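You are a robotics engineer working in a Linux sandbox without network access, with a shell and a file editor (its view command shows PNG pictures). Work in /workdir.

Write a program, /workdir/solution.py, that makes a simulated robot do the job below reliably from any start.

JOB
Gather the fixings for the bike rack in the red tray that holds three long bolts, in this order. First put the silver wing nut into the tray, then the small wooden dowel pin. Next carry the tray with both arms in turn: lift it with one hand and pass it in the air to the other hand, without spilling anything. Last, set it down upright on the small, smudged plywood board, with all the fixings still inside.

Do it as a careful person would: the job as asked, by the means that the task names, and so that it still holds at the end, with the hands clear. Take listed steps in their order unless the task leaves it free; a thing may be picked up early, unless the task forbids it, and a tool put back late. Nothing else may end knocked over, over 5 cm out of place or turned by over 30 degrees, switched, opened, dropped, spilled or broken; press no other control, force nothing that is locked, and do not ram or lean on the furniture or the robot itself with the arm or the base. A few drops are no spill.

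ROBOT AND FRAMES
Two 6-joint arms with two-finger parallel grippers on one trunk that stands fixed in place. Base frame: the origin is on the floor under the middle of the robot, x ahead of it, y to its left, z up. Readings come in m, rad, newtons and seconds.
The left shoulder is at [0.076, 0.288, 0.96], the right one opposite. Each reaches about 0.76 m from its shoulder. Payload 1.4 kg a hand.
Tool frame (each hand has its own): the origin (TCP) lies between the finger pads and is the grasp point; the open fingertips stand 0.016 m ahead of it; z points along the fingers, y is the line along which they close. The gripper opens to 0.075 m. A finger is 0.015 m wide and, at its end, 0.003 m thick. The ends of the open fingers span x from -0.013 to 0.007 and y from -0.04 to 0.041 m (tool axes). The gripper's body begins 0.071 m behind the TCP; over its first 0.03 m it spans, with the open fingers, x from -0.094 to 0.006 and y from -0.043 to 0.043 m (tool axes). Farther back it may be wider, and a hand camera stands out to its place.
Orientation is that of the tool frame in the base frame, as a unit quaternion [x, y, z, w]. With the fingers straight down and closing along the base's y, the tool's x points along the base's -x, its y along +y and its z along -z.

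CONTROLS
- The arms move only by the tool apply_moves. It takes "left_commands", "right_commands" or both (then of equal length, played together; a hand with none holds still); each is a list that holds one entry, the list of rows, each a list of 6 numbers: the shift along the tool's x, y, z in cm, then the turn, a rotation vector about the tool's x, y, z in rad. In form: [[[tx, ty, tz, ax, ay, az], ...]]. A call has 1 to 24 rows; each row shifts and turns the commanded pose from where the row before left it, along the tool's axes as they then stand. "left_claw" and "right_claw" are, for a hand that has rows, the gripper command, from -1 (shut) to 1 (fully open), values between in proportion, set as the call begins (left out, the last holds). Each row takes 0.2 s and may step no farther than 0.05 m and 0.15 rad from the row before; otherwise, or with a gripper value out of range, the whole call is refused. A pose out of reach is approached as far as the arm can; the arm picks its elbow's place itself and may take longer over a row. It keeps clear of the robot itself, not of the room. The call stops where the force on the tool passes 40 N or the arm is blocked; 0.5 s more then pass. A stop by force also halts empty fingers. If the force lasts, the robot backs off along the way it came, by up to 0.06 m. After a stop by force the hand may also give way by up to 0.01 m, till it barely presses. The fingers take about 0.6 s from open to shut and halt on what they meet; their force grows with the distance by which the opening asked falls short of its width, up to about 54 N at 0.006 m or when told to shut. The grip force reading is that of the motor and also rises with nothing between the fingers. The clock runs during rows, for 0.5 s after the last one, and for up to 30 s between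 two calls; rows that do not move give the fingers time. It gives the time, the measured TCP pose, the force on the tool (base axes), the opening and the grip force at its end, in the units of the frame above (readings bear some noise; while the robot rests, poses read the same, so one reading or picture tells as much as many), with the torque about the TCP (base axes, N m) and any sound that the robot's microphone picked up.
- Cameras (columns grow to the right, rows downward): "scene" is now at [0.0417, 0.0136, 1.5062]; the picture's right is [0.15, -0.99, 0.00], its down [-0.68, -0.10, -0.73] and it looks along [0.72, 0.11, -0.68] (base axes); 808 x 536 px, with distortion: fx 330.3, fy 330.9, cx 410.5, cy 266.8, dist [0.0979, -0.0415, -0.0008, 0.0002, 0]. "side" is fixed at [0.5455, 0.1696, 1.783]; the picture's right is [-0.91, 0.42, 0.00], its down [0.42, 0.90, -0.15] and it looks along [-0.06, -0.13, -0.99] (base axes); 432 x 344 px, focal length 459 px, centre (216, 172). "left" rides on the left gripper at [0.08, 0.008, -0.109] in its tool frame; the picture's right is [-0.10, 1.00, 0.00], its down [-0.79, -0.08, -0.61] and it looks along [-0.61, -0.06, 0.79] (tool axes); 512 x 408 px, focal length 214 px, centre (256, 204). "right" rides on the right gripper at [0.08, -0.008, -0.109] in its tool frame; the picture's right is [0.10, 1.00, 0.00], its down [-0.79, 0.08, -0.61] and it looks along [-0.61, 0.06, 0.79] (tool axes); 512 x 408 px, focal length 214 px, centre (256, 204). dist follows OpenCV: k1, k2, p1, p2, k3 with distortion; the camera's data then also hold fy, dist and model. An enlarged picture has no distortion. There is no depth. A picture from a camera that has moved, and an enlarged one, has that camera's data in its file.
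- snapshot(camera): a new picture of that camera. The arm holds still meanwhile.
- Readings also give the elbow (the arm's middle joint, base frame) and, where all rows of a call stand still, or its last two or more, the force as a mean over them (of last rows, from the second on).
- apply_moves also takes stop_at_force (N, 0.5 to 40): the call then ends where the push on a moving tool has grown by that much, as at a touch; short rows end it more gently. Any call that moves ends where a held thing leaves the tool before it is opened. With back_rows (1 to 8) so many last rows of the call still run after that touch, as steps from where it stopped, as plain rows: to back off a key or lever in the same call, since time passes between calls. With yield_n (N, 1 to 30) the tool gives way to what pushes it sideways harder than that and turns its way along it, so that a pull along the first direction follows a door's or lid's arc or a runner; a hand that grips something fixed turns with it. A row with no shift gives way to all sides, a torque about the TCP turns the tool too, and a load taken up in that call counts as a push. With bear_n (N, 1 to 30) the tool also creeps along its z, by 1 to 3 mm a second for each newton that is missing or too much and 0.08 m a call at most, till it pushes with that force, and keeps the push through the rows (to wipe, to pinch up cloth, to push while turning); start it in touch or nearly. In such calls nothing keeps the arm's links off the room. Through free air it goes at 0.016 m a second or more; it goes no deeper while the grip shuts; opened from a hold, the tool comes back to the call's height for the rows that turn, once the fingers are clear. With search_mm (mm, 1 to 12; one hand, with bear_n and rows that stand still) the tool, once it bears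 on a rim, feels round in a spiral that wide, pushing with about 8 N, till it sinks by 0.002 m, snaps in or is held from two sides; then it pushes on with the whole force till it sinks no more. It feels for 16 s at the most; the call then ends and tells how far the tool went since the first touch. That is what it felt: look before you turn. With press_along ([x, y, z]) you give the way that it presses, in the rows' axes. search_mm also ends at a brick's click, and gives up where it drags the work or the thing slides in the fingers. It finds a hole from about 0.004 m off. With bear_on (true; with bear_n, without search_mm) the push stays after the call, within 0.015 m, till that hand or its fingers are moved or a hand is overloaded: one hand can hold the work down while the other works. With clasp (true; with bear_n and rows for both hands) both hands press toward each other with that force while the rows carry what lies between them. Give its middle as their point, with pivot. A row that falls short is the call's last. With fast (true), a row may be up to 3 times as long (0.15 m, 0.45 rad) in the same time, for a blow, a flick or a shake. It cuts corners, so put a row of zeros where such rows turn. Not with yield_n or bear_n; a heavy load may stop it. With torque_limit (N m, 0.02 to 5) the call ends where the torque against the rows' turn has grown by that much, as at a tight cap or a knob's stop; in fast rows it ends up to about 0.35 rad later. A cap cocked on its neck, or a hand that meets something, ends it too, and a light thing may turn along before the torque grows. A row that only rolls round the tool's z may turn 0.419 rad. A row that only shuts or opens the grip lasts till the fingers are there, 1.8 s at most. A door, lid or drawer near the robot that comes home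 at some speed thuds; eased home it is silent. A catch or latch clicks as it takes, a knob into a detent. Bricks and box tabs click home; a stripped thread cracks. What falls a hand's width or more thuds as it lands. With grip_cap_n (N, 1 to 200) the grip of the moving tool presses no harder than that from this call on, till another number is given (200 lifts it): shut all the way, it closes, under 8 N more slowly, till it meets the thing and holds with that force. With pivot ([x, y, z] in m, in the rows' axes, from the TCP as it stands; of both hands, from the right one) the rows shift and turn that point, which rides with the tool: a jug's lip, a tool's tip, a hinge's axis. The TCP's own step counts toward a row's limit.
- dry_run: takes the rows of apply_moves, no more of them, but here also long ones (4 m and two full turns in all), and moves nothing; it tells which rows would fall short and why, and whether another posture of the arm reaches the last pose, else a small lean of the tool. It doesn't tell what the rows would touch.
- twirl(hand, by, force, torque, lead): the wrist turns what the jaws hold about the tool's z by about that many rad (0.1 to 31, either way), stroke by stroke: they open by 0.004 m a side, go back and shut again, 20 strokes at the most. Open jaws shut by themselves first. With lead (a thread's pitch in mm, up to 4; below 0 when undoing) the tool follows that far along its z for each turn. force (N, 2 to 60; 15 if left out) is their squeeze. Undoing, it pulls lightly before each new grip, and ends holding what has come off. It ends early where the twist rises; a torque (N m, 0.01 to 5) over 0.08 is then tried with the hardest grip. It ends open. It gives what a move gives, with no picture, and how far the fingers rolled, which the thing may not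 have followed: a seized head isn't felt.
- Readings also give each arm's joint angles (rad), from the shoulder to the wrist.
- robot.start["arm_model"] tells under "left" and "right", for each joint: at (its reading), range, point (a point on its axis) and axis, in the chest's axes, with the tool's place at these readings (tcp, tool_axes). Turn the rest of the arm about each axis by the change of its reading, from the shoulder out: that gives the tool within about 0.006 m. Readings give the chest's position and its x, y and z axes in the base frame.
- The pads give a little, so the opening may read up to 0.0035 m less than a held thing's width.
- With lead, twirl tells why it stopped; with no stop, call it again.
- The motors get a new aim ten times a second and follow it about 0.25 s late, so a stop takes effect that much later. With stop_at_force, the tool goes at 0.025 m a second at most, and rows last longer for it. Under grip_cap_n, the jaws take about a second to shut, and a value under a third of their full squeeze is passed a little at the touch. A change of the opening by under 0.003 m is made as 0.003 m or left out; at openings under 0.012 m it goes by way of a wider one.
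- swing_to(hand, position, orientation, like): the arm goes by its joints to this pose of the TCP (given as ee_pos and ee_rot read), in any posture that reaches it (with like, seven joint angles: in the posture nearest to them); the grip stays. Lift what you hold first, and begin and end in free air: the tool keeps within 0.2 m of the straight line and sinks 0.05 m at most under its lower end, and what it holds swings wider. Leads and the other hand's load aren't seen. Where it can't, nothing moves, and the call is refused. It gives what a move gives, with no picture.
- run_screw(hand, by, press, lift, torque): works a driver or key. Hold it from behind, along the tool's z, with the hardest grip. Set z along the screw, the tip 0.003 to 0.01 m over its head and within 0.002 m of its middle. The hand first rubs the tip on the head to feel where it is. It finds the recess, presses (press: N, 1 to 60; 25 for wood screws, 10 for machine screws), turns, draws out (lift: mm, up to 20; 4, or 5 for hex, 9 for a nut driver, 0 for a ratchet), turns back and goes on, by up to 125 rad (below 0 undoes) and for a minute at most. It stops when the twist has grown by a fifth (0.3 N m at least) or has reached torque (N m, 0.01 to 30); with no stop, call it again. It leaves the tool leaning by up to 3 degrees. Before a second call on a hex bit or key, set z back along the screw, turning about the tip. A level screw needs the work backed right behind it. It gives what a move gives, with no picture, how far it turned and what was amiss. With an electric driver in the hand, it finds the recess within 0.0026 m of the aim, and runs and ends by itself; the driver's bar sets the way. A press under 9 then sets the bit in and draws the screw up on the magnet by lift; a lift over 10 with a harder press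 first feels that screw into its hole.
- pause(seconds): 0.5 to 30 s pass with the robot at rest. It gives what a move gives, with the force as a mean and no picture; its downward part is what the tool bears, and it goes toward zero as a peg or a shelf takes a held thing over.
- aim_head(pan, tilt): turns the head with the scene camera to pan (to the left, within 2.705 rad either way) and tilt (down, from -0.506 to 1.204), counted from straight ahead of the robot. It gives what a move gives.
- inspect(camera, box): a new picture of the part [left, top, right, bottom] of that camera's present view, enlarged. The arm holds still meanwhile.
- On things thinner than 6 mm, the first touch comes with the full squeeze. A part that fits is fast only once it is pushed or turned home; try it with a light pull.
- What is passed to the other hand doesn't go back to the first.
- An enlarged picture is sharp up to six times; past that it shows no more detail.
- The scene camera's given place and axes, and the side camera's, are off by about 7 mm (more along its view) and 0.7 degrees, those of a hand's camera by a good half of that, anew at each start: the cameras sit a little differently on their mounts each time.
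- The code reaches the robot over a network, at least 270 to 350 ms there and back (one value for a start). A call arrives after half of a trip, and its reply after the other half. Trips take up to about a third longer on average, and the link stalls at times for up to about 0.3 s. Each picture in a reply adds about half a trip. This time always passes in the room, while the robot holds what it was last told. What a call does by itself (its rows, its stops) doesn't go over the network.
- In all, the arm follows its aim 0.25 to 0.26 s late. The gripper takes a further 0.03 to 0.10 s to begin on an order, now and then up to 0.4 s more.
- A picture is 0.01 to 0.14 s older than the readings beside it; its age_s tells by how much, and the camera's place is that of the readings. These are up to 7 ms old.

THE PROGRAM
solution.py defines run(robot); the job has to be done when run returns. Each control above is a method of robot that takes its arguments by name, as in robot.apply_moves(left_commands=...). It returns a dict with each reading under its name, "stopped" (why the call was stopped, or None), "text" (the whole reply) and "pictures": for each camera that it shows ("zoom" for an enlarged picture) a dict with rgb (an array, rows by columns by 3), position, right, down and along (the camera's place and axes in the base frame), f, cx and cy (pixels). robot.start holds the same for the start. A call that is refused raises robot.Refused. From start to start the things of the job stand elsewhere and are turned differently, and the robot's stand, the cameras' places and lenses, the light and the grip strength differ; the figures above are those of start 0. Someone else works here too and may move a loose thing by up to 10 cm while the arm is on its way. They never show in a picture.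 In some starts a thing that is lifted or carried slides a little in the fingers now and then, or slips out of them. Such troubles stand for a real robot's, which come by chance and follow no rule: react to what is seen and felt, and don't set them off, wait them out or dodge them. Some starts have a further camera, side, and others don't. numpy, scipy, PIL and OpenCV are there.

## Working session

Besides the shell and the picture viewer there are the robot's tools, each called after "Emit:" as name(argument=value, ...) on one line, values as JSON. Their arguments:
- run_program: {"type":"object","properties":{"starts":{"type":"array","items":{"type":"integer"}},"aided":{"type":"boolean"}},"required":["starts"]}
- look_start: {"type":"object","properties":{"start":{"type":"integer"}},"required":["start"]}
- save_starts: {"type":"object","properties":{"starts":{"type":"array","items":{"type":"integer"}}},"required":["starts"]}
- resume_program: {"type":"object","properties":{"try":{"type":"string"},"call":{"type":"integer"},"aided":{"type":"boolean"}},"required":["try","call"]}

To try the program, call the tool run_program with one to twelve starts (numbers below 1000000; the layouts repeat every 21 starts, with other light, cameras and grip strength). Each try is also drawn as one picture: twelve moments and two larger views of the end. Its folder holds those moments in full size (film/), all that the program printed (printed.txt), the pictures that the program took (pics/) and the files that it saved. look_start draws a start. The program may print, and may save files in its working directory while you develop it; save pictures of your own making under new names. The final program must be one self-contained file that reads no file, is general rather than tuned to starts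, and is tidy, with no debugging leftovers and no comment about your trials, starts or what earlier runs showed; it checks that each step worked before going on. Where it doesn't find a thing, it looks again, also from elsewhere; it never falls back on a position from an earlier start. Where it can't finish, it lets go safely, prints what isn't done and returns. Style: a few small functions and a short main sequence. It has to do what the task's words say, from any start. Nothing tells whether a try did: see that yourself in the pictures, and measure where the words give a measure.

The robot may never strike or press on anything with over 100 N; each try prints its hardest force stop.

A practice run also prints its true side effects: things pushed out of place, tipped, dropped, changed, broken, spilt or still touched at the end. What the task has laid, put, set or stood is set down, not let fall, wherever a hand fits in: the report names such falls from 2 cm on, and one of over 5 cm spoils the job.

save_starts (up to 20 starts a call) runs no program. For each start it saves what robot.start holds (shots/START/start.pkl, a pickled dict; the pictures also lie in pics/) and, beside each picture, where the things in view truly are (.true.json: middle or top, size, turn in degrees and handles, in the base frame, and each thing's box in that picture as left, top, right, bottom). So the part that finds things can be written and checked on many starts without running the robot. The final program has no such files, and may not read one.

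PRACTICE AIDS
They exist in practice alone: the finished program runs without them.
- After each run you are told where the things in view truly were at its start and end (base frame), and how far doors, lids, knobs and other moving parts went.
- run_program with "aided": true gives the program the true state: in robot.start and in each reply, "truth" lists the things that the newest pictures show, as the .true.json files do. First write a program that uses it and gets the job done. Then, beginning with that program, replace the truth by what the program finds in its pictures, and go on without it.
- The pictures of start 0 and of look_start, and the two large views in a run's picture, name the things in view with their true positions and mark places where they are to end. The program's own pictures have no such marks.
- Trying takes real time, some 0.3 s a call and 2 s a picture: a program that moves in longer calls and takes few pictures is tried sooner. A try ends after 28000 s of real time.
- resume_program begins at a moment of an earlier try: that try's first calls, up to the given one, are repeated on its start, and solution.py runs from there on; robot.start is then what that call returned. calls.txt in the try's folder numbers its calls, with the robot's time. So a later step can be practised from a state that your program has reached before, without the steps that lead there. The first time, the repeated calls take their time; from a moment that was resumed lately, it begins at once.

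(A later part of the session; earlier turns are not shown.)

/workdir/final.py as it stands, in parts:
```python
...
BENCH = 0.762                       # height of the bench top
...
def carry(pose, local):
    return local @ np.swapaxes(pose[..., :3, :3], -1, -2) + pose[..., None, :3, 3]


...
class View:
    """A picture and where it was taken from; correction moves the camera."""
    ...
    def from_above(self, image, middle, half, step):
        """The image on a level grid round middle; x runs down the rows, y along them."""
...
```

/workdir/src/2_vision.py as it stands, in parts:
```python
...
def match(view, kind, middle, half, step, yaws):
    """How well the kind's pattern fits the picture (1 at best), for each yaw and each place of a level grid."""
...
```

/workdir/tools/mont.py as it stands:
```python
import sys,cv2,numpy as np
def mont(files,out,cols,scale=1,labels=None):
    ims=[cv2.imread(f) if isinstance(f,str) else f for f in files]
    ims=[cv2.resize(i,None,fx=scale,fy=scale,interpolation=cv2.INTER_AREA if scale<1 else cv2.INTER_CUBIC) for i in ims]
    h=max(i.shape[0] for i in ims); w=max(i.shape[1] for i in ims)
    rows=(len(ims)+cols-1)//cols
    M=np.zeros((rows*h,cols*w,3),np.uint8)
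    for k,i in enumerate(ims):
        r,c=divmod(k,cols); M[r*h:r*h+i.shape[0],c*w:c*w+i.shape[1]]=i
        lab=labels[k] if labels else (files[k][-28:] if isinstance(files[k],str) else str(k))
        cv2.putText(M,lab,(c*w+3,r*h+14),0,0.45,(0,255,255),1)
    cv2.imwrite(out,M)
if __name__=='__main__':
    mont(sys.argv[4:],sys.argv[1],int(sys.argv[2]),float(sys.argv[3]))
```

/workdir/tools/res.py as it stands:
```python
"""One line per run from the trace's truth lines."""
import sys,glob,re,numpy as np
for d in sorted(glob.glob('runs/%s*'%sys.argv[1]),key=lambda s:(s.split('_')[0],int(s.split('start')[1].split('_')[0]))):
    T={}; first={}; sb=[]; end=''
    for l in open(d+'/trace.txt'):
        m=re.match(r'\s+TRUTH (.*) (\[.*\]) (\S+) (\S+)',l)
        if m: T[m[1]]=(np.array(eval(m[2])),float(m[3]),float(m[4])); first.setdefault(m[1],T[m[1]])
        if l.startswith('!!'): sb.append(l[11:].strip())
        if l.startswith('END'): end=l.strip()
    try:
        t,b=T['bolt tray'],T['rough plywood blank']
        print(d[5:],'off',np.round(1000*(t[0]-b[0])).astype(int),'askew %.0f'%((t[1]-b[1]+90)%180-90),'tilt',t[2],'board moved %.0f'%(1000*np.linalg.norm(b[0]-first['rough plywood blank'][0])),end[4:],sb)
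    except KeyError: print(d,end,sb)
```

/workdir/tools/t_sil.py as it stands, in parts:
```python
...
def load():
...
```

```bash
cd /workdir && n=$(grep -n 'TRUTH rough' runs/016_start42/trace.txt | sed -n 2p | cut -d: -f1); tail -n +$((n-8)) runs/016_start42/trace.txt | grep -v 'TRUTH wing\|TRUTH dowel' | cut -c1-190 | head -70
```

```text
  203 t276 r [0.56, -0.086, 0.892] y0 l34 r10 err [0.3, 1.3, 4.0] [-0.0, -0.5, -0.1] room 0.59 op 0.0324 F [4.5, 1.7, 0.4]
  204 t277 r [0.56, -0.085, 0.89] y0 l34 r10 err [-1.1, 1.7, 4.1] [0.3, -0.2, 0.2] room 0.59 op 0.0324 F [0.2, -1.0, 0.3]
  205 t278 r [0.56, -0.085, 0.888] y0 l34 r10 err [-1.3, 1.0, 3.1] [0.2, -0.2, 0.1] room 0.60 op 0.0324 F [-7.1, -2.7, -0.7]
  206 t279 r [0.56, -0.085, 0.885] y0 l34 r10 err [0.4, -0.6, 2.0] [0.2, -0.3, -0.0] room 0.60 op 0.0324 F [0.1, 0.1, 0.7]
  207 t280 r [0.56, -0.084, 0.881] y0 l34 r10 err [1.0, -0.8, 0.0] [-0.1, 0.0, -0.3] room 0.61 op 0.0324 F [-0.8, -1.1, 1.1]
  208 t281 r [0.56, -0.083, 0.875] y0 l34 r10 err [0.7, -0.5, 1.2] [-0.0, 0.0, -0.2] room 0.62 op 0.0324 F [1.0, 0.3, 2.4]
  209 t282 r [0.56, -0.082, 0.87] y0 l34 r10 err [0.8, -1.1, 0.0] [-0.0, 0.0, -0.2] room 0.63 op 0.0324 F [-0.4, -0.7, 1.7]
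      TRUTH rough plywood blank [0.628, -0.117, 0.771] -136.0 0
  210 t283 r [0.56, -0.081, 0.864] y0 l34 r10 err [0.1, -0.7, 0.9] [0.2, -0.0, 0.1] room 0.64 op 0.0324 F [0.2, -0.7, 1.7]
      TRUTH rough plywood blank [0.625, -0.177, 0.771] -135.0 0
  211 t284 r [0.56, -0.08, 0.859] y0 l34 r10 err [-0.1, 0.5, -1.1] [-0.1, 0.1, 0.2] room 0.65 op 0.0324 F [-0.1, -0.8, 1.5]
  212 t285 r [0.56, -0.079, 0.854] y0 l34 r10 err [0.3, -0.1, 1.3] [0.1, -0.2, 0.1] room 0.65 op 0.0324 F [1.8, -0.3, 2.8]
  CREEP right to 0 ends at 1.3
      TRUTH bolt tray [0.562, 0.001, 0.833] -89.0 1
  213 GRIP right 0.0 -> 0.0023 53.9
      TRUTH bolt tray [0.557, -0.001, 0.827] -90.0 2
  214 GRIP left 0.032 -> 0.0324 0.0
  215 t289 l [0.568, 0.074, 0.865] y0 l43 r-6 err [2.5, -1.7, -2.6] [-0.4, -0.4, -0.0] room 0.73 op 0.0324 F [-0.1, 0.3, -1.8]
  216 t290 l [0.568, 0.074, 0.868] y0 l43 r-6 err [2.9, -2.2, 4.1] [-0.6, -1.0, -0.1] room 0.73 op 0.0324 F [2.2, -0.6, -1.3]
      TRUTH bolt tray [0.557, -0.001, 0.826] -90.0 2
  217 t291 l [0.568, 0.075, 0.878] y0 l43 r-6 err [-2.2, -1.2, -2.6] [0.1, 0.5, -0.1] room 0.71 op 0.0324 F [6.1, -1.7, -2.9]
      TRUTH bolt tray [0.556, -0.001, 0.826] -90.0 2
  218 t292 l [0.568, 0.076, 0.881] y0 l43 r-6 err [-0.7, -0.0, -2.0] [-0.2, 0.5, -0.1] room 0.70 op 0.0324 F [-0.5, -0.1, -2.2]
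  219 t293 l [0.568, 0.076, 0.885] y0 l43 r-6 err [0.1, -1.0, 2.0] [-0.4, -0.2, -0.2] room 0.70 op 0.0324 F [-1.8, 0.5, -2.6]
  CREEP left to 30 ends at 28.9
  220 t294 l [0.568, 0.08, 0.919] y0 l43 r-6 err [-0.4, -0.0, -0.0] [-0.1, -0.2, 0.2] room 0.62 op 0.0324 F [-6.2, 1.3, -3.4]
      TRUTH bolt tray [0.556, -0.001, 0.825] -90.0 2
  221 t300 l [0.3, 0.52, 1.0] y34 l17 r0 err [2.7, 1.8, 3.8] [0.1, -0.6, 0.1] room 0.42 op 0.0324 F [1.7, 0.9, 0.1]
  SEARCH  plywood board 0.95 [626.2, -117.5, 762.0] yaw 43
  FIT #26 share 0.65 at [554.1, -4.3, 812.4] yaw 91.1 tilt [3.1, -2.9] moved [-5.5, -3.4, -7.6] [3.0, 3.2, 1.2]
  FIT #27 share 0.81 at [550.3, -3.8, 812.9] yaw 89.7 tilt [2.2, -1.2] moved [-3.7, 0.5, 0.5] [-1.8, -0.9, -1.5]
      TRUTH bolt tray [0.574, -0.03, 0.818] -105.0 5
  224 t304 r [0.56, -0.11, 0.858] y-17 l34 r6 err [-13.2, -0.4, -17.2] [-0.6, 2.7, 0.4] room 0.59 op 0.0023 F [-4.4, -1.3, -0.6]
      TRUTH bolt tray [0.611, -0.067, 0.837] -121.0 3
  225 t306 r [0.565, -0.141, 0.862] y-32 l35 r5 err [-2.6, 0.4, -2.1] [0.2, 1.1, 0.1] room 0.53 op 0.0023 F [-6.2, -2.0, -2.5]
      TRUTH bolt tray [0.633, -0.109, 0.844] -136.0 1
  226 t308 r [0.569, -0.172, 0.865] y-47 l37 r5 err [-1.4, 0.6, -0.1] [0.5, 0.2, 0.3] room 0.47 op 0.0023 F [-5.9, -2.7, -2.7]
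  FIT #28 share 0.59 at [624.4, -119.0, 834.0] yaw 42.5 tilt [0.1, 0.3] moved [2.8, -0.2, 11.7] [-0.8, -0.0, -0.6]
  FIT #29 share 0.56 at [621.9, -113.0, 835.9] yaw 43.7 tilt [-0.4, -1.2] moved [-2.5, 6.0, 1.9] [1.5, -0.5, 1.2]
      TRUTH bolt tray [0.634, -0.112, 0.836] -136.0 1
  229 t311 r [0.567, -0.173, 0.853] y-47 l37 r6 err [2.3, -0.3, 4.0] [-0.1, -0.4, -0.6] room 0.53 op 0.0023 F [-4.0, 0.4, -0.1]
      TRUTH bolt tray [0.634, -0.112, 0.82] -136.0 1
  230 t312 r [0.568, -0.172, 0.841] y-47 l37 r6 err [1.6, -0.5, 0.5] [-0.1, -0.1, -0.5] room 0.54 op 0.0023 F [5.3, 2.9, -1.2]
      TRUTH bolt tray [0.633, -0.11, 0.816] -135.0 1
  231 t313 r [0.568, -0.172, 0.835] y-47 l37 r6 err [0.5, 0.3, 1.0] [0.0, -0.2, 0.1] room 0.55 op 0.0023 F [-0.8, 0.9, -0.1]
      TRUTH bolt tray [0.632, -0.111, 0.807] -135.0 1
  232 t314 r [0.568, -0.172, 0.83] y-47 l37 r6 err [-1.2, -0.9, -2.2] [-0.0, 0.4, -0.0] room 0.55 op 0.0023 F [-0.3, 0.9, -0.4]
      TRUTH bolt tray [0.635, -0.11, 0.803] -135.0 1
  233 t315 r [0.569, -0.171, 0.822] y-47 l37 r6 err [0.8, 0.0, 1.5] [0.2, -0.2, 0.1] room 0.56 op 0.0023 F [-0.4, 0.7, -1.1]
      TRUTH bolt tray [0.638, -0.11, 0.802] -135.0 2
  234 t316 r [0.569, -0.171, 0.818] y-47 l37 r6 err [2.5, 1.6, 4.2] [0.1, -0.8, 0.0] room 0.56 op 0.0023 F [-5.4, -1.4, 0.8]
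  235 t317 r [0.569, -0.171, 0.816] y-47 l37 r6 err [3.3, -0.5, 6.1] [0.1, -0.8, -0.1] room 0.56 op 0.0023 F [-0.2, 0.3, 1.3]
  236 t318 r [0.569, -0.171, 0.816] y-47 l37 r6 err [3.1, 0.2, 5.3] [0.1, -0.7, 0.0] room 0.56 op 0.0023 F [-4.6, -1.4, 1.9]
  237 t319 r [0.569, -0.171, 0.815] y-47 l37 r6 err [2.8, 1.4, 5.7] [-0.1, -0.9, 0.0] room 0.56 op 0.0023 F [-4.7, -1.7, 3.7]
  238 t320 r [0.569, -0.171, 0.815] y-47 l37 r6 err [3.3, 0.3, 5.6] [0.0, -0.8, -0.1] room 0.56 op 0.0023 F [-1.0, 0.2, 5.2]
      TRUTH bolt tray [0.639, -0.109, 0.802] -135.0 2
      TRUTH rough plywood blank [0.626, -0.177, 0.771] -135.0 0
  239 t322 r [0.569, -0.171, 0.814] y-47 l37 r6 err [3.4, 0.7, 5.6] [-0.1, -0.9, 0.0] room 0.56 op 0.0023 F [-2.4, -0.6, 7.3]
  240 t323 r [0.573, -0.17, 0.828] y-47 l37 r6 err [0.3, -0.1, -7.5] [-0.0, 0.0, 0.1] room 0.54 op 0.0023 F [-3.1, -1.8, 4.4]
  CREEP right to -40 ends at 9.3
      TRUTH bolt tray [0.639, -0.109, 0.8] -135.0 0
  241 GRIP right 0.032 -> 0.0324 0.0
  242 t326 r [0.573, -0.17, 0.828] y-46 l38 r6 err [-3.1, 1.2, -11.0] [1.3, 0.9, -0.6] room 0.54 op 0.0324 F [-2.9, -0.9, 2.4]
  243 t327 r [0.573, -0.17, 0.823] y-46 l38 r6 err [-3.4, 0.4, -5.7] [0.3, 0.8, -0.2] room 0.55 op 0.0324 F [-3.5, -2.3, 0.9]
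  244 t328 r [0.573, -0.17, 0.823] y-46 l38 r6 err [0.2, 0.5, -2.2] [0.2, 0.2, 0.2] room 0.55 op 0.0324 F [6.6, 3.5, -1.0]
  245 t329 r [0.573, -0.17, 0.827] y-46 l38 r6 err [-0.9, -0.2, -6.3] [-0.2, 0.4, 0.0] room 0.54 op 0.0324 F [-2.4, -2.2, 0.5]
  246 t330 r [0.573, -0.17, 0.827] y-46 l38 r6 err [-1.3, -1.5, -3.8] [-0.3, 0.5, -0.0] room 0.54 op 0.0324 F [4.0, 1.2, -2.2]
  247 t331 r [0.573, -0.17, 0.829] y-46 l38 r6 err [0.4, -0.5, 1.4] [-0.1, -0.1, -0.0] room 0.54 op 0.0324 F [4.4, 2.2, -2.2]
  248 t332 r [0.572, -0.171, 0.836] y-46 l38 r6 err [1.1, -0.0, -0.7] [-0.0, -0.4, 0.0] room 0.54 op 0.0324 F [1.6, 0.6, -2.1]
  249 t333 r [0.572, -0.171, 0.842] y-46 l38 r6 err [-1.3, -0.8, -1.1] [-0.4, 0.6, -0.1] room 0.53 op 0.0324 F [-1.1, -0.2, -2.2]
```

```bash
cd /workdir && n=$(grep -n '!!' runs/016_start43/trace.txt | head -1 | cut -d: -f1); sed -n "$((n-62)),$((n+4))p" runs/016_start43/trace.txt | grep -v 'TRUTH wing\|TRUTH dowel' | cut -c1-170; python3 tools/mont.py /tmp/m.png 2 1.3 runs/016_start39/dbg_10_part.jpg runs/016_start39/dbg_11_part.jpg
```

```text
      TRUTH bolt tray [0.608, -0.186, 0.833] 44.0 2
  226 t313 r [0.544, -0.255, 0.857] y-44 l37 r7 err [-1.3, 2.5, -0.7] [0.3, 0.3, 0.1] room 0.83 op 0.0023 F [5.3, 2.5, -3.9]
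  FIT #28 share 0.43 at [598.0, -197.9, 828.8] yaw 45.6 tilt [-1.6, 0.9] moved [6.5, -2.7, 7.4] [-1.2, -1.9, 1.0]
  FIT #29 share 0.58 at [597.0, -196.1, 833.0] yaw 45.2 tilt [-1.7, 0.6] moved [-1.0, 1.8, 4.3] [0.4, -0.0, -0.4]
      TRUTH bolt tray [0.605, -0.188, 0.831] 43.0 1
  229 t316 r [0.538, -0.252, 0.851] y-46 l34 r7 err [0.7, -1.5, 3.8] [-0.3, -0.8, -0.1] room 0.81 op 0.0023 F [1.9, 2.0, -2.1]
      TRUTH bolt tray [0.604, -0.188, 0.821] 43.0 0
  230 t317 r [0.539, -0.251, 0.839] y-46 l34 r7 err [-0.6, -1.5, 5.3] [-0.4, 0.0, -0.4] room 0.82 op 0.0023 F [-7.5, -1.7, -1.6]
      TRUTH bolt tray [0.606, -0.186, 0.819] 43.0 1
  231 t318 r [0.539, -0.251, 0.838] y-46 l34 r7 err [1.9, -0.4, 3.0] [0.5, -0.2, 0.0] room 0.83 op 0.0023 F [-3.7, -1.4, -1.1]
      TRUTH bolt tray [0.607, -0.186, 0.813] 43.0 1
  232 t319 r [0.539, -0.25, 0.835] y-46 l34 r7 err [1.8, 0.3, 1.0] [0.4, -0.0, 0.1] room 0.83 op 0.0023 F [2.8, 1.0, -1.8]
      TRUTH bolt tray [0.606, -0.187, 0.808] 43.0 1
  233 t320 r [0.54, -0.25, 0.83] y-46 l34 r7 err [0.3, 0.8, 1.1] [0.1, -0.4, -0.2] room 0.83 op 0.0023 F [0.0, -0.3, -0.2]
      TRUTH bolt tray [0.605, -0.187, 0.801] 43.0 1
  234 t322 r [0.54, -0.25, 0.825] y-46 l34 r7 err [-1.4, -0.2, -0.9] [-0.2, 0.1, -0.1] room 0.84 op 0.0023 F [-3.3, -0.6, -0.5]
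      TRUTH bolt tray [0.61, -0.186, 0.801] 43.0 1
  235 t323 r [0.541, -0.249, 0.818] y-46 l34 r7 err [3.5, -0.9, 5.7] [-0.2, -0.7, 0.1] room 0.84 op 0.0023 F [1.1, 0.6, 0.1]
  236 t324 r [0.541, -0.249, 0.818] y-46 l34 r7 err [3.2, 0.5, 5.5] [-0.2, -0.7, 0.1] room 0.84 op 0.0023 F [-0.5, -0.8, 3.5]
  237 t325 r [0.541, -0.249, 0.817] y-46 l34 r7 err [3.2, 0.1, 5.6] [0.1, -0.6, 0.0] room 0.84 op 0.0023 F [-3.1, -0.1, 4.0]
      TRUTH bolt tray [0.611, -0.186, 0.801] 43.0 1
  238 t326 r [0.541, -0.249, 0.817] y-46 l34 r7 err [3.5, 0.3, 5.9] [0.1, -0.7, 0.1] room 0.84 op 0.0023 F [-0.8, 0.4, 5.7]
      TRUTH bolt tray [0.611, -0.186, 0.802] 43.0 1
  239 t327 r [0.541, -0.249, 0.817] y-46 l34 r7 err [3.7, 0.6, 5.7] [0.1, -0.8, 0.0] room 0.84 op 0.0023 F [-0.8, -0.5, 8.0]
      TRUTH bolt tray [0.611, -0.185, 0.802] 43.0 1
  240 t328 r [0.545, -0.248, 0.83] y-45 l35 r7 err [0.3, 0.2, -7.6] [0.1, -0.2, -0.1] room 0.82 op 0.0023 F [2.7, 0.3, 5.0]
  CREEP right to -40 ends at 13.9
      TRUTH bolt tray [0.612, -0.185, 0.8] 43.0 0
  241 GRIP right 0.032 -> 0.0325 0.0
  242 t331 r [0.545, -0.247, 0.827] y-46 l35 r8 err [-1.8, -0.4, -7.8] [-0.0, 0.4, -0.2] room 0.83 op 0.0325 F [3.5, 0.3, 0.6]
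  243 t332 r [0.545, -0.247, 0.826] y-46 l35 r8 err [-2.9, 0.0, -6.5] [-0.2, 0.7, -0.1] room 0.83 op 0.0325 F [-0.1, -1.4, -0.2]
  244 t333 r [0.545, -0.247, 0.825] y-46 l35 r8 err [-2.7, -0.2, -5.7] [-0.2, 0.7, -0.1] room 0.83 op 0.0325 F [-3.5, -1.4, -2.7]
  245 t334 r [0.545, -0.247, 0.825] y-46 l35 r8 err [0.7, 0.3, -0.3] [-0.0, 0.1, -0.1] room 0.83 op 0.0325 F [-1.8, -0.9, -3.5]
  246 t335 r [0.545, -0.248, 0.831] y-46 l35 r8 err [0.2, 0.8, -0.1] [-0.0, 0.1, -0.1] room 0.83 op 0.0325 F [0.8, 1.1, -2.4]
  247 t336 r [0.544, -0.248, 0.837] y-46 l35 r8 err [3.5, 1.2, 4.9] [0.3, -1.2, 0.0] room 0.83 op 0.0325 F [6.1, 2.9, -1.4]
  248 t337 r [0.543, -0.249, 0.848] y-46 l35 r8 err [-5.0, -0.0, -6.4] [-0.2, 1.1, 0.0] room 0.82 op 0.0325 F [-0.6, 0.4, -2.5]
  249 t338 r [0.543, -0.249, 0.848] y-46 l35 r8 err [1.0, 0.7, 4.1] [0.1, -0.3, 0.3] room 0.82 op 0.0325 F [1.8, 0.7, -3.2]
  CREEP right to 30 ends at 30.2
  250 t340 r [0.54, -0.253, 0.881] y-46 l35 r8 err [-0.2, 0.2, -3.6] [0.2, -0.1, 0.1] room 0.77 op 0.0325 F [-0.2, 0.8, -2.5]
  251 t344 r [0.3, -0.52, 1.0] y-34 l17 r0 err [0.9, -3.8, 2.3] [0.2, -0.5, -0.3] room 0.48 op 0.0325 F [2.5, -0.3, 0.6]
  SEARCH  red tray 0.99 [635.5, -207.8, 762.0] yaw 44
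  FIT #30 share 0.89 at [608.9, -197.3, 791.4] yaw 43.6 tilt [0.7, 0.1] moved [-26.6, 10.5, 29.4] [-0.1, 0.7, -0.4]
  SEARCH  plywood board 0.50 [692.6, 388.8, 762.0] yaw 92
!! SETBACK the tray isn't on the middle of the board
  254 GRIP left 0.0325 -> 0.0325 0.1
  255 GRIP right 0.0325 -> 0.0325 0.0
  SEARCH  red tray 0.99 [635.6, -207.7, 762.0] yaw 44
  FIT #31 share 0.88 at [608.9, -197.3, 791.4] yaw 43.6 tilt [0.6, 0.0] moved [-26.7, 10.4, 29.4] [-0.0, 0.6, -0.4]
```

View /tmp/m.png

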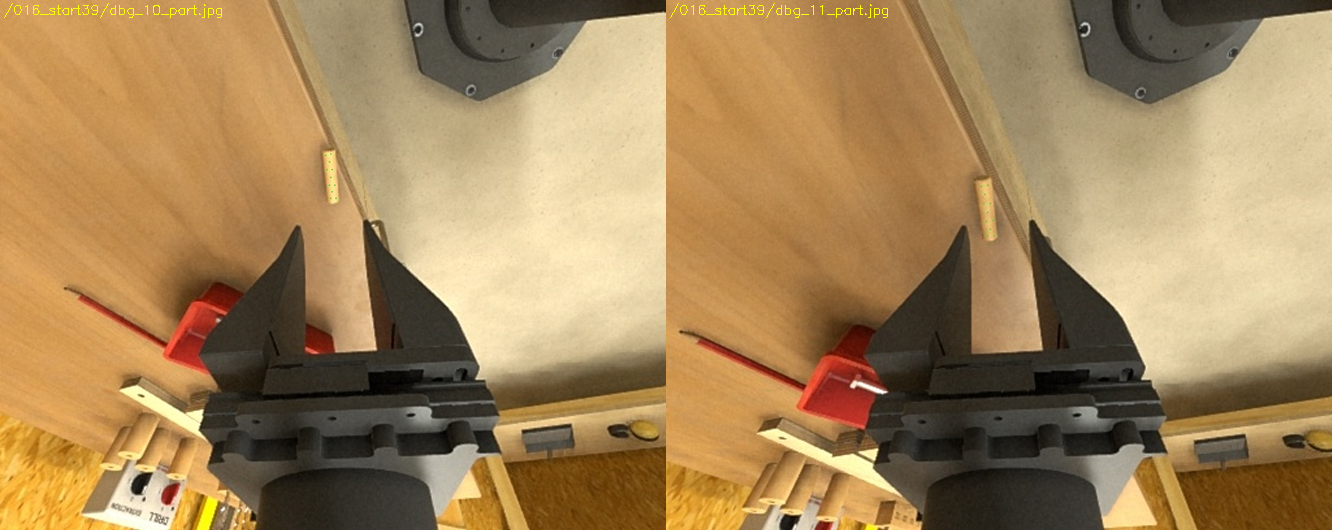

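```bash
cd /workdir && n=$(grep -n '!!' runs/016_start43/trace.txt | head -1 | cut -d: -f1); tail -n +$((n+5)) runs/016_start43/trace.txt | grep -v 'TRUTH wing\|TRUTH dowel' | cut -c1-130 | head -75 | grep -v 'op 0.032'; grep -h 'to -40 ends' runs/01[346]_*/trace.txt | awk '{printf "%s ", $NF}'; python3 tools/res.py 016_ | cut -c1-80
```

```text
  SEARCH  plywood board 0.51 [692.6, 388.8, 762.0] yaw 92
  258 GRIP right 0.032 -> 0.0325 0.0
  PLAN plan_lift right 0.0 [0.561, -0.255, 0.814] y-46 l34 r10
  FIT #32 share 0.51 at [609.7, -192.1, 773.3] yaw 44.7 tilt [1.5, 1.7] moved [-8.5, 8.3, -6.7] [-1.7, 1.6, 1.1]
  ALIGN right [4.1, -10.5, 3.0] [1.7, -1.6, -1.1]
  PLAN plan_lift right 0.0 [0.561, -0.255, 0.814] y-46 l34 r10
  FIT #33 share 0.70 at [618.1, -197.7, 780.5] yaw 42.7 tilt [0.1, 0.2] moved [-0.1, 2.7, 0.5] [-0.2, 0.1, -0.9]
  ALIGN right [5.0, -14.6, 2.2] [1.9, -1.7, -0.2]
  CREEP right to 0 ends at -0.7
      TRUTH bolt tray [0.612, -0.186, 0.805] 43.0 4
  272 GRIP right 0.0 -> 0.0023 59.3
      TRUTH bolt tray [0.611, -0.186, 0.805] 43.0 4
  273 t372 r [0.561, -0.256, 0.82] y-46 l35 r10 err [0.8, 0.2, -5.5] [0.0, 0.0, -0.0] room 0.88 op 0.0023 F [3.3, 1.1, 0.4]
      TRUTH bolt tray [0.609, -0.187, 0.804] 43.0 3
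  274 t372 r [0.561, -0.256, 0.821] y-46 l35 r10 err [-1.2, -0.3, -5.8] [-0.2, 0.5, 0.0] room 0.88 op 0.0023 F [-0.1, 0.0, -2.3]
      TRUTH bolt tray [0.605, -0.188, 0.803] 43.0 2
  275 t374 r [0.561, -0.256, 0.821] y-46 l35 r10 err [-5.0, -0.9, -5.2] [-0.3, 1.4, 0.1] room 0.88 op 0.0023 F [2.1, 0.0, -3.3]
  276 t375 r [0.561, -0.256, 0.822] y-46 l35 r10 err [-5.0, -0.8, -5.8] [-0.4, 1.5, 0.0] room 0.88 op 0.0023 F [4.1, 0.4, -4.8]
      TRUTH bolt tray [0.605, -0.187, 0.807] 43.0 3
  277 t376 r [0.561, -0.256, 0.822] y-46 l35 r10 err [-4.4, -2.2, -3.2] [-0.3, 1.0, 0.1] room 0.88 op 0.0023 F [-1.2, 0.0, -2.0]
      TRUTH bolt tray [0.606, -0.187, 0.811] 43.0 3
  278 t377 r [0.56, -0.256, 0.825] y-46 l35 r10 err [-3.5, 0.7, -1.4] [0.0, 0.7, 0.1] room 0.88 op 0.0023 F [8.4, 1.5, -5.5]
      TRUTH bolt tray [0.607, -0.186, 0.817] 43.0 3
  279 t378 r [0.56, -0.257, 0.829] y-46 l35 r10 err [-1.3, 0.1, -1.3] [0.0, 0.2, -0.1] room 0.87 op 0.0023 F [0.8, -0.3, -5.7]
      TRUTH bolt tray [0.607, -0.186, 0.823] 43.0 3
  280 t380 r [0.559, -0.257, 0.834] y-46 l35 r10 err [-0.2, -0.5, 0.1] [0.1, -0.0, 0.0] room 0.87 op 0.0023 F [6.4, 1.9, -4.7]
  CREEP right to 20 ends at 19.9
      TRUTH bolt tray [0.605, -0.186, 0.842] 43.0 4
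  281 t381 r [0.557, -0.26, 0.854] y-46 l35 r10 err [-0.8, 1.2, -1.4] [0.1, -0.3, 0.2] room 0.85 op 0.0023 F [2.3, 1.0, -6.0]
  SEARCH  plywood board 0.51 [692.6, 388.8, 762.0] yaw 92
  FIT #34 share 0.53 at [610.8, -201.9, 825.0] yaw 43.4 tilt [-2.5, -2.2] moved [-1.9, 1.7, 6.0] [2.1, -2.3, -0.4]
      TRUTH bolt tray [0.605, -0.186, 0.843] 43.0 4
  FIT #35 share 0.66 at [594.0, -195.2, 842.6] yaw 44.0 tilt [-2.8, -2.2] moved [-16.8, 6.7, 17.7] [0.0, -0.3, 0.6]
      TRUTH bolt tray [0.608, -0.189, 0.837] 43.0 2
  284 t385 r [0.541, -0.254, 0.854] y-45 l34 r6 err [2.3, 1.2, 13.1] [0.7, -1.4, -0.0] room 0.79 op 0.0023 F [-11.0, -3.9, -3.1]
      TRUTH bolt tray [0.608, -0.19, 0.825] 43.0 0
  285 t386 r [0.541, -0.254, 0.854] y-45 l34 r6 err [2.7, -0.4, 2.7] [0.0, -0.0, -0.1] room 0.79 op 0.0023 F [-6.2, -1.9, -0.5]
  FIT #36 share 0.31 at [580.9, -188.0, 834.9] yaw 43.7 tilt [5.4, -5.1] moved [-15.3, 9.9, 10.2] [5.1, 5.5, -0.8]
  FIT #37 share 0.48 at [587.7, -198.2, 833.1] yaw 44.7 tilt [1.4, -1.5] moved [6.9, -10.1, -1.7] [-3.6, -4.1, 1.0]
      TRUTH bolt tray [0.621, -0.2, 0.817] 44.0 7
  288 t389 r [0.555, -0.263, 0.846] y-43 l42 r7 err [0.9, 0.3, 2.8] [0.3, 0.0, -0.0] room 0.89 op 0.0023 F [1.1, -0.1, 0.2]
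      TRUTH bolt tray [0.624, -0.198, 0.808] 44.0 8
  289 t390 r [0.556, -0.262, 0.834] y-43 l42 r7 err [2.8, 0.6, 4.3] [-0.0, -0.5, -0.1] room 0.90 op 0.0023 F [-7.0, -2.8, 0.8]
      TRUTH bolt tray [0.625, -0.198, 0.808] 45.0 8
  290 t391 r [0.556, -0.261, 0.833] y-43 l42 r7 err [4.5, -0.0, 6.2] [-0.2, -1.1, 0.4] room 0.90 op 0.0023 F [1.1, 0.4, 2.9]
  291 t392 r [0.556, -0.261, 0.833] y-43 l42 r7 err [4.4, 0.2, 5.6] [-0.1, -1.1, 0.1] room 0.90 op 0.0023 F [-3.6, -1.5, 4.3]
      TRUTH bolt tray [0.626, -0.198, 0.809] 45.0 8
  292 t393 r [0.556, -0.261, 0.832] y-43 l42 r7 err [4.4, -0.1, 5.9] [-0.1, -1.1, -0.0] room 0.90 op 0.0023 F [-1.6, 0.1, 5.0]
      TRUTH bolt tray [0.626, -0.198, 0.809] 44.0 8
  293 t394 r [0.556, -0.261, 0.832] y-43 l42 r7 err [4.4, 0.3, 5.8] [0.0, -1.2, -0.0] room 0.90 op 0.0023 F [-2.0, -1.2, 7.1]
  294 t396 r [0.56, -0.261, 0.846] y-43 l43 r7 err [0.1, -0.5, -7.5] [0.1, -0.0, -0.2] room 0.89 op 0.0023 F [-1.0, 0.4, 4.1]
  CREEP right to -40 ends at 33.8
!! SETBACK the red tray doesn't come to rest where it should
  295 GRIP left 0.0325 -> 0.0325 0.1
  CREEP right to 0 ends at 0.0
      TRUTH bolt tray [0.614, -0.198, 0.805] 44.0 5
  296 t398 r [0.558, -0.264, 0.864] y-43 l43 r7 err [-9.8, 1.3, -25.9] [0.3, 3.1, -0.5] room 0.88 op 0.0023 F [-2.0, -0.2, -3.0]
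      TRUTH bolt tray [0.611, -0.199, 0.818] 45.0 6
  297 t399 r [0.558, -0.264, 0.864] y-43 l43 r7 err [-10.6, -1.6, -10.3] [-0.5, 3.1, 0.8] room 0.88 op 0.0023 F [0.5, 0.8, -4.9]
      TRUTH bolt tray [0.619, -0.199, 0.831] 45.0 7
  298 t401 r [0.558, -0.264, 0.864] y-43 l43 r7 err [-3.2, -0.6, -0.0] [-0.2, 0.6, 0.5] room 0.88 op 0.0023 F [7.1, 2.2, -4.3]
      TRUTH bolt tray [0.616, -0.201, 0.83] 45.0 7
  299 t402 r [0.554, -0.264, 0.864] y-43 l42 r7 err [-1.8, -1.1, -1.8] [-0.2, 0.2, -0.1] room 0.87 op 0.0023 F [-1.5, 0.6, -3.9]
      TRUTH bolt tray [0.619, -0.2, 0.832] 44.0 7
-2.5 -12.1 -1.2 1.0 9.3 13.9 33.8 33.7 39.7 39.8 -2.1 -2.4 2.4 016_start23 off [ 2 -3 29] askew 18 tilt 0.0 board moved 0 calls 262 cpu 36 []
016_start24 off [-4  5 29] askew 0 tilt 0.0 board moved 0 calls 292 cpu 45 ['the
016_start33 off [ 3  2 29] askew -1 tilt 0.0 board moved 0 calls 299 cpu 43 ['th
016_start39 off [ 57 481  11] askew -30 tilt 0.0 board moved 0 calls 278 cpu 74 
016_start41 off [ 6  2 29] askew 0 tilt 0.0 board moved 0 calls 234 cpu 41 []
016_start42 off [13 68 29] askew 0 tilt 0.0 board moved 64 calls 256 cpu 40 []
016_start43 off [ 60 -47  22] askew 0 tilt 13.0 board moved 1 calls 427 cpu 52 [
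016_start45 off [ 0  1 29] askew 0 tilt 0.0 board moved 0 calls 262 cpu 36 []
016_start46 off [ 0 -1 29] askew -6 tilt 0.0 board moved 0 calls 305 cpu 47 ['th
016_start47 off [ 7  1 29] askew -1 tilt 0.0 board moved 0 calls 248 cpu 37 []
```

```bash
cd /workdir && ls runs/016_start43/dbg_2[2-9]* runs/016_start43/dbg_3[0-7]* | tr '\n' ' '; d=runs/016_start43; python3 tools/mont.py /tmp/m.png 3 1 $d/dbg_26_fit.jpg $d/dbg_28_fit.jpg $d/dbg_36_fit.jpg; grep 'FIT #2[0-9]' $d/trace.txt
```

```text
runs/016_start43/dbg_22_fit.jpg runs/016_start43/dbg_23_fit.jpg runs/016_start43/dbg_24_fit.jpg runs/016_start43/dbg_25_fit.jpg runs/016_start43/dbg_26_fit.jpg runs/016_start43/dbg_27_fit.jpg runs/016_start43/dbg_28_fit.jpg runs/016_start43/dbg_29_fit.jpg runs/016_start43/dbg_30_fit.jpg runs/016_start43/dbg_31_fit.jpg runs/016_start43/dbg_32_fit.jpg runs/016_start43/dbg_33_fit.jpg runs/016_start43/dbg_34_fit.jpg runs/016_start43/dbg_35_fit.jpg runs/016_start43/dbg_36_fit.jpg runs/016_start43/dbg_37_fit.jpg   FIT #20 share 0.53 at [559.8, -1.3, 820.9] yaw 89.9 tilt [-0.1, 0.1] moved [0.5, 0.1, 0.1] [-0.1, -0.0, -0.1]
  FIT #21 share 0.85 at [560.8, -0.9, 821.4] yaw 90.0 tilt [-0.4, 0.3] moved [1.0, 0.4, 0.5] [-0.1, -0.4, 0.1]
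  FIT #22 share 0.53 at [561.1, -1.4, 821.8] yaw 90.0 tilt [-0.5, 0.3] moved [0.3, -0.5, 0.4] [-0.0, -0.1, -0.0]
  FIT #23 share 0.85 at [560.8, -1.6, 822.1] yaw 90.0 tilt [-0.5, 0.3] moved [-0.4, -0.2, 0.3] [-0.0, -0.0, -0.0]
  FIT #24 share 0.60 at [571.3, 4.3, 803.5] yaw 91.7 tilt [1.3, 1.3] moved [10.6, 5.9, -18.6] [-0.9, 1.9, 1.7]
  FIT #25 share 0.69 at [557.6, 0.2, 822.7] yaw 89.4 tilt [-1.7, 0.7] moved [-3.2, 1.8, 0.5] [-0.4, -1.2, -0.6]
  FIT #26 share 0.61 at [552.6, -7.8, 817.0] yaw 89.3 tilt [1.8, -0.9] moved [-8.2, -6.2, -5.1] [1.2, 2.3, -0.7]
  FIT #27 share 0.80 at [552.5, -7.8, 817.2] yaw 90.6 tilt [0.8, -1.1] moved [-0.2, 0.1, 0.2] [0.2, -1.0, 1.3]
  FIT #28 share 0.43 at [598.0, -197.9, 828.8] yaw 45.6 tilt [-1.6, 0.9] moved [6.5, -2.7, 7.4] [-1.2, -1.9, 1.0]
  FIT #29 share 0.58 at [597.0, -196.1, 833.0] yaw 45.2 tilt [-1.7, 0.6] moved [-1.0, 1.8, 4.3] [0.4, -0.0, -0.4]
```

View /tmp/m.png

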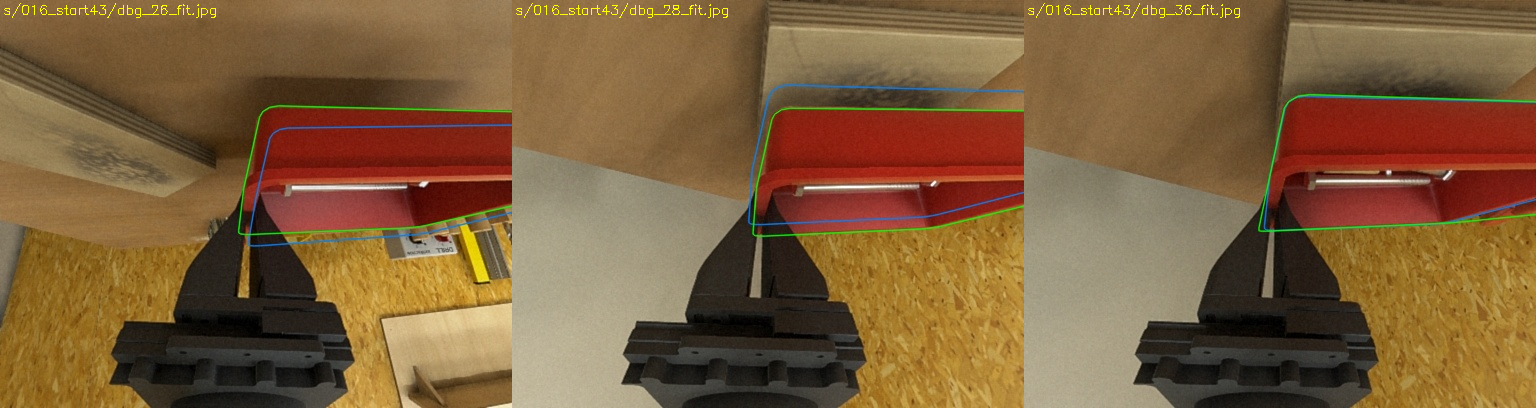

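```bash
cd /workdir && cat > /tmp/t.py <<'EOF'
import sys; sys.path.insert(0,'/workdir')
import pickle, numpy as np
from final import *
for d in ('016_start43','016_start42'):
  for e in pickle.load(open(f'runs/{d}/store.pkl','rb')):
    if e[0]=='fit' and e[1]>=18 and e[2]['rgb'].shape[1]==512 and e[2]['f']<220:
        v=View(e[2],e[3]); print(d,e[1],'TCP in camera',np.round(1000*carry(np.linalg.inv(v.pose),e[5][None])[0],1),e[2].get('age_s'),e[-1]['bolt tray'])
EOF
python3 /tmp/t.py; sed -n 222,230p runs/016_start43/calls.txt | cut -c1-200; grep -n -B8 'FIT #28' runs/016_start43/trace.txt | cut -c1-150
```

```text
016_start43 18 TCP in camera [  2.3   1.5 128.1] 0.031 ([0.565, 0.012, 0.844], 88.0, 3)
016_start43 20 TCP in camera [  1.8   1.2 127.9] 0.041 ([0.569, 0.01, 0.83], 90.0, 1)
016_start43 22 TCP in camera [  2.4   0.8 127.6] 0.032 ([0.569, 0.009, 0.83], 90.0, 1)
016_start43 24 TCP in camera [ -3.5  -0.6 133.2] 0.021 ([0.569, 0.009, 0.83], 90.0, 1)
016_start43 25 TCP in camera [ -3.7  -0.3 133.2] 0.034 ([0.569, 0.009, 0.83], 90.0, 1)
016_start43 26 TCP in camera [ -1.7   7.2 135.1] 0.014 ([0.563, 0.003, 0.823], 90.0, 2)
016_start43 28 TCP in camera [ -2.9  -0.4 132.2] 0.026 ([0.608, -0.186, 0.833], 44.0, 2)
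016_start43 32 TCP in camera [ -3.3  -0.9 132.7] 0.026 ([0.612, -0.185, 0.8], 43.0, 0)
016_start43 33 TCP in camera [ -2.6  -0.6 133. ] 0.037 ([0.612, -0.185, 0.8], 43.0, 0)
016_start43 34 TCP in camera [ -2.8  -0.6 132.6] 0.025 ([0.605, -0.186, 0.842], 43.0, 4)
016_start43 36 TCP in camera [ -2.6  -0.5 133. ] 0.031 ([0.608, -0.19, 0.825], 43.0, 0)
016_start43 39 TCP in camera [ -2.7  -0.6 132.9] 0.03 ([0.629, -0.199, 0.8], 44.0, 0)
016_start43 40 TCP in camera [ -2.5  -0.6 132.8] 0.017 ([0.629, -0.199, 0.8], 44.0, 0)
016_start43 41 TCP in camera [ -3.1  -0.2 132.6] 0.04 ([0.619, -0.202, 0.843], 44.0, 4)
016_start43 43 TCP in camera [ -2.5  -0.5 132.7] 0.026 ([0.61, -0.193, 0.82], 43.0, 0)
016_start43 46 TCP in camera [ -2.5  -0.4 132.5] 0.019 ([0.655, -0.226, 0.793], 44.0, 13)
016_start43 48 TCP in camera [ -2.5  -0.8 132.7] 0.044 ([0.655, -0.226, 0.793], 44.0, 13)
016_start42 18 TCP in camera [  1.2  -1.9 132.8] 0.071 ([0.549, 0.0, 0.849], -92.0, 4)
016_start42 20 TCP in camera [  1.2  -1.9 132.5] 0.077 ([0.562, 0.003, 0.834], -89.0, 1)
016_start42 22 TCP in camera [  1.7  -2.  132.3] 0.067 ([0.563, 0.002, 0.834], -89.0, 1)
016_start42 24 TCP in camera [  1.   -3.5 135. ] 0.082 ([0.563, 0.002, 0.834], -89.0, 1)
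016_start42 25 TCP in camera [ -0.5  -3.1 135.2] 0.079 ([0.563, 0.002, 0.834], -89.0, 1)
016_start42 26 TCP in camera [  3.8   5.5 138.6] 0.073 ([0.556, -0.001, 0.825], -90.0, 2)
016_start42 28 TCP in camera [  2.   -3.9 134.4] 0.068 ([0.633, -0.109, 0.844], -136.0, 1)
222 306.1 s apply_moves
223 308.0 s apply_moves
224 309.7 s apply_moves
225 311.4 s apply_moves
226 313.1 s apply_moves
227 313.4 s snapshot
228 314.2 s inspect
229 315.7 s apply_moves
230 317.1 s apply_moves
436-      TRUTH wing nut [0.575, -0.145, 0.826] -17.0 4
437-      TRUTH bolt tray [0.604, -0.148, 0.833] 53.0 1
438-      TRUTH dowel pin [0.592, -0.167, 0.821] 50.0 1
439-  225 t311 r [0.552, -0.223, 0.856] y-35 l36 r7 err [-3.3, -0.1, -1.1] [0.4, 0.3, -0.0] room 0.77 op 0.0023 F [0.2, -0.2, -4.0]
440-      TRUTH wing nut [0.58, -0.178, 0.827] -26.0 3
441-      TRUTH bolt tray [0.608, -0.186, 0.833] 44.0 2
442-      TRUTH dowel pin [0.593, -0.203, 0.822] 41.0 2
443-  226 t313 r [0.544, -0.255, 0.857] y-44 l37 r7 err [-1.3, 2.5, -0.7] [0.3, 0.3, 0.1] room 0.83 op 0.0023 F [5.3, 2.5, -3.9]
444:  FIT #28 share 0.43 at [598.0, -197.9, 828.8] yaw 45.6 tilt [-1.6, 0.9] moved [6.5, -2.7, 7.4] [-1.2, -1.9, 1.0]
```

```bash
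cd /workdir && cat > tools/t_land.py <<'EOF'
import sys; sys.path.insert(0,'/workdir')
import pickle, numpy as np, glob
from final import *
out=[]
for d in sorted(glob.glob('runs/01[346]_*')):
    S=[e for e in pickle.load(open(d+'/store.pkl','rb')) if e[0]=='fit']
    for i,e in enumerate(S):
        T=e[-1]
        if np.shape(e[6])==(3,) and 'rough plywood blank' in T and np.linalg.norm(np.subtract(T['bolt tray'][0],T['rough plywood blank'][0])[:2])<(0.09 if d.endswith('016_start42') else 0.04):
            out.append((d,S[i-1],e,T)); break
pickle.dump(out,open('/tmp/land.pkl','wb')); print(len(out))
ims=[]
for d,h,s,T in out[-10:]+out[:5]:
    c=np.r_[T['bolt tray'][0][:2],BENCH+.018]
    im=np.hstack([View(e[2],e[3]).from_above(e[2]['rgb'],c,0.15,0.00125)[::-1,::-1,::-1] for e in (s,h)]).copy()
    cv2.putText(im,d[5:],(2,12),0,.45,(0,255,255)); ims.append(im)
cv2.imwrite('/tmp/m.png',np.vstack([np.hstack(ims[i:i+3]) for i in range(0,len(ims),3)]))
EOF
python3 tools/t_land.py
```

```text
28
```

View /tmp/m.png

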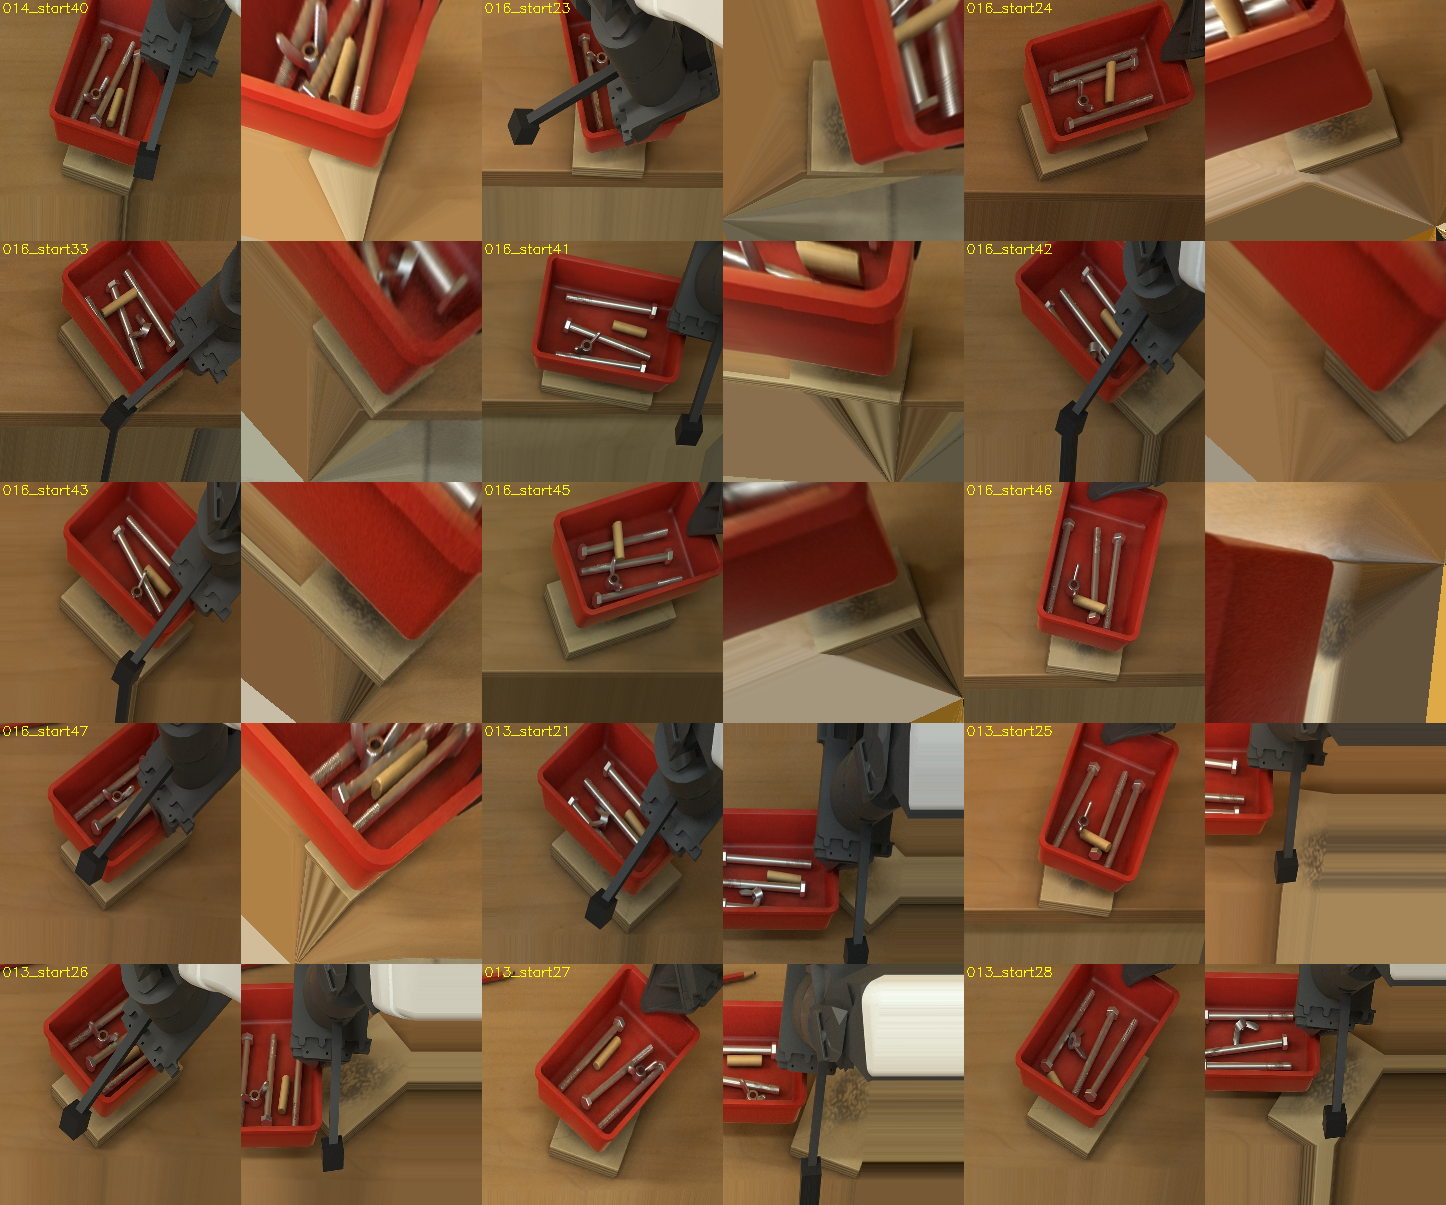

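```bash
cd /workdir && cat > tools/moves.py <<'EOF'
"""Things that changed place while no hand held them."""
import sys,glob,re,numpy as np
for d in sorted(glob.glob('runs/%s*'%sys.argv[1]),key=lambda s:(s.split('_')[0],int(s.split('start')[1].split('_')[0]))):
    first={}; held=set(); hand=None; out={}; hist=[]
    for l in open(d+'/trace.txt'):
        m=re.match(r'\s+(\d+) t(\d+) ([lr]) (\[.*?\])',l)
        if m: hist.append((m[2],m[3],np.array(eval(m[4]))))
        m=re.match(r'\s+TRUTH (.*) (\[.*\]) (\S+) (\S+)',l)
        if m:
            p=np.array(eval(m[2])); f=first.setdefault(m[1],(p,float(m[3])))
            if abs(p[2]-f[0][2])>0.0015: held.add(m[1])
            if m[1] not in held and np.linalg.norm(p-f[0])>0.012:
                o=out.setdefault(m[1],[[ (t,a,int(1000*np.linalg.norm(h-f[0]))) for t,a,h in hist[-2:]]]); o[1:]=[np.round(1000*(p-f[0]))[:2],float(m[3])-f[1]]
    if out: print(d[5:],out)
EOF
python3 tools/moves.py '01[3-6]_'
```

```text
013_start23 {'wing nut': [[('44', 'l', 97), ('46', 'l', 47)], array([-35.,  89.]), -2.0]}
013_start24 {'wing nut': [[('44', 'l', 48), ('45', 'l', 48)], array([ 48., -37.]), -1.0]}
014_start23 {'bolt tray': [[('70', 'l', 9), ('71', 'l', 15)], array([-12.,   2.]), 1.0]}
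014_start35 {'bolt tray': [[('76', 'r', 26), ('77', 'r', 23)], array([-14., -18.]), 2.0], 'dowel pin': [[('112', 'l', 102), ('113', 'l', 102)], array([-10.,  73.]), 10.0]}
014_start37 {'dowel pin': [[('102', 'l', 102), ('103', 'l', 102)], array([ 14., -84.]), 1.0]}
015_start24 {'wing nut': [[('37', 'l', 97), ('39', 'l', 48)], array([ 24., -66.]), 5.0]}
015_start33 {'wing nut': [[('348', 'l', 28), ('349', 'l', 31)], array([10., 14.]), -25.0]}
015_start41 {'wing nut': [[('30', 'l', 96), ('32', 'l', 97)], array([ 39., -45.]), -4.0]}
015_start43 {'wing nut': [[('39', 'l', 100), ('40', 'l', 49)], array([101., -18.]), 37.0]}
015_start45 {'wing nut': [[('314', 'l', 25), ('315', 'l', 27)], array([ -5., -16.]), 19.0]}
015_start46 {'wing nut': [[('332', 'l', 34), ('333', 'l', 34)], array([20.,  8.]), -3.0]}
016_start24 {'wing nut': [[('42', 'l', 96), ('45', 'l', 46)], array([-13.,  85.]), -13.0]}
016_start33 {'dowel pin': [[('155', 'l', 101), ('157', 'l', 52)], array([  9., -93.]), -4.0]}
016_start42 {'rough plywood blank': [[('282', 'r', 124), ('283', 'r', 119)], array([ -2., -64.]), 1.0]}
016_start46 {'dowel pin': [[('156', 'l', 102), ('158', 'l', 53)], array([ 18., -59.]), -4.0]}
```

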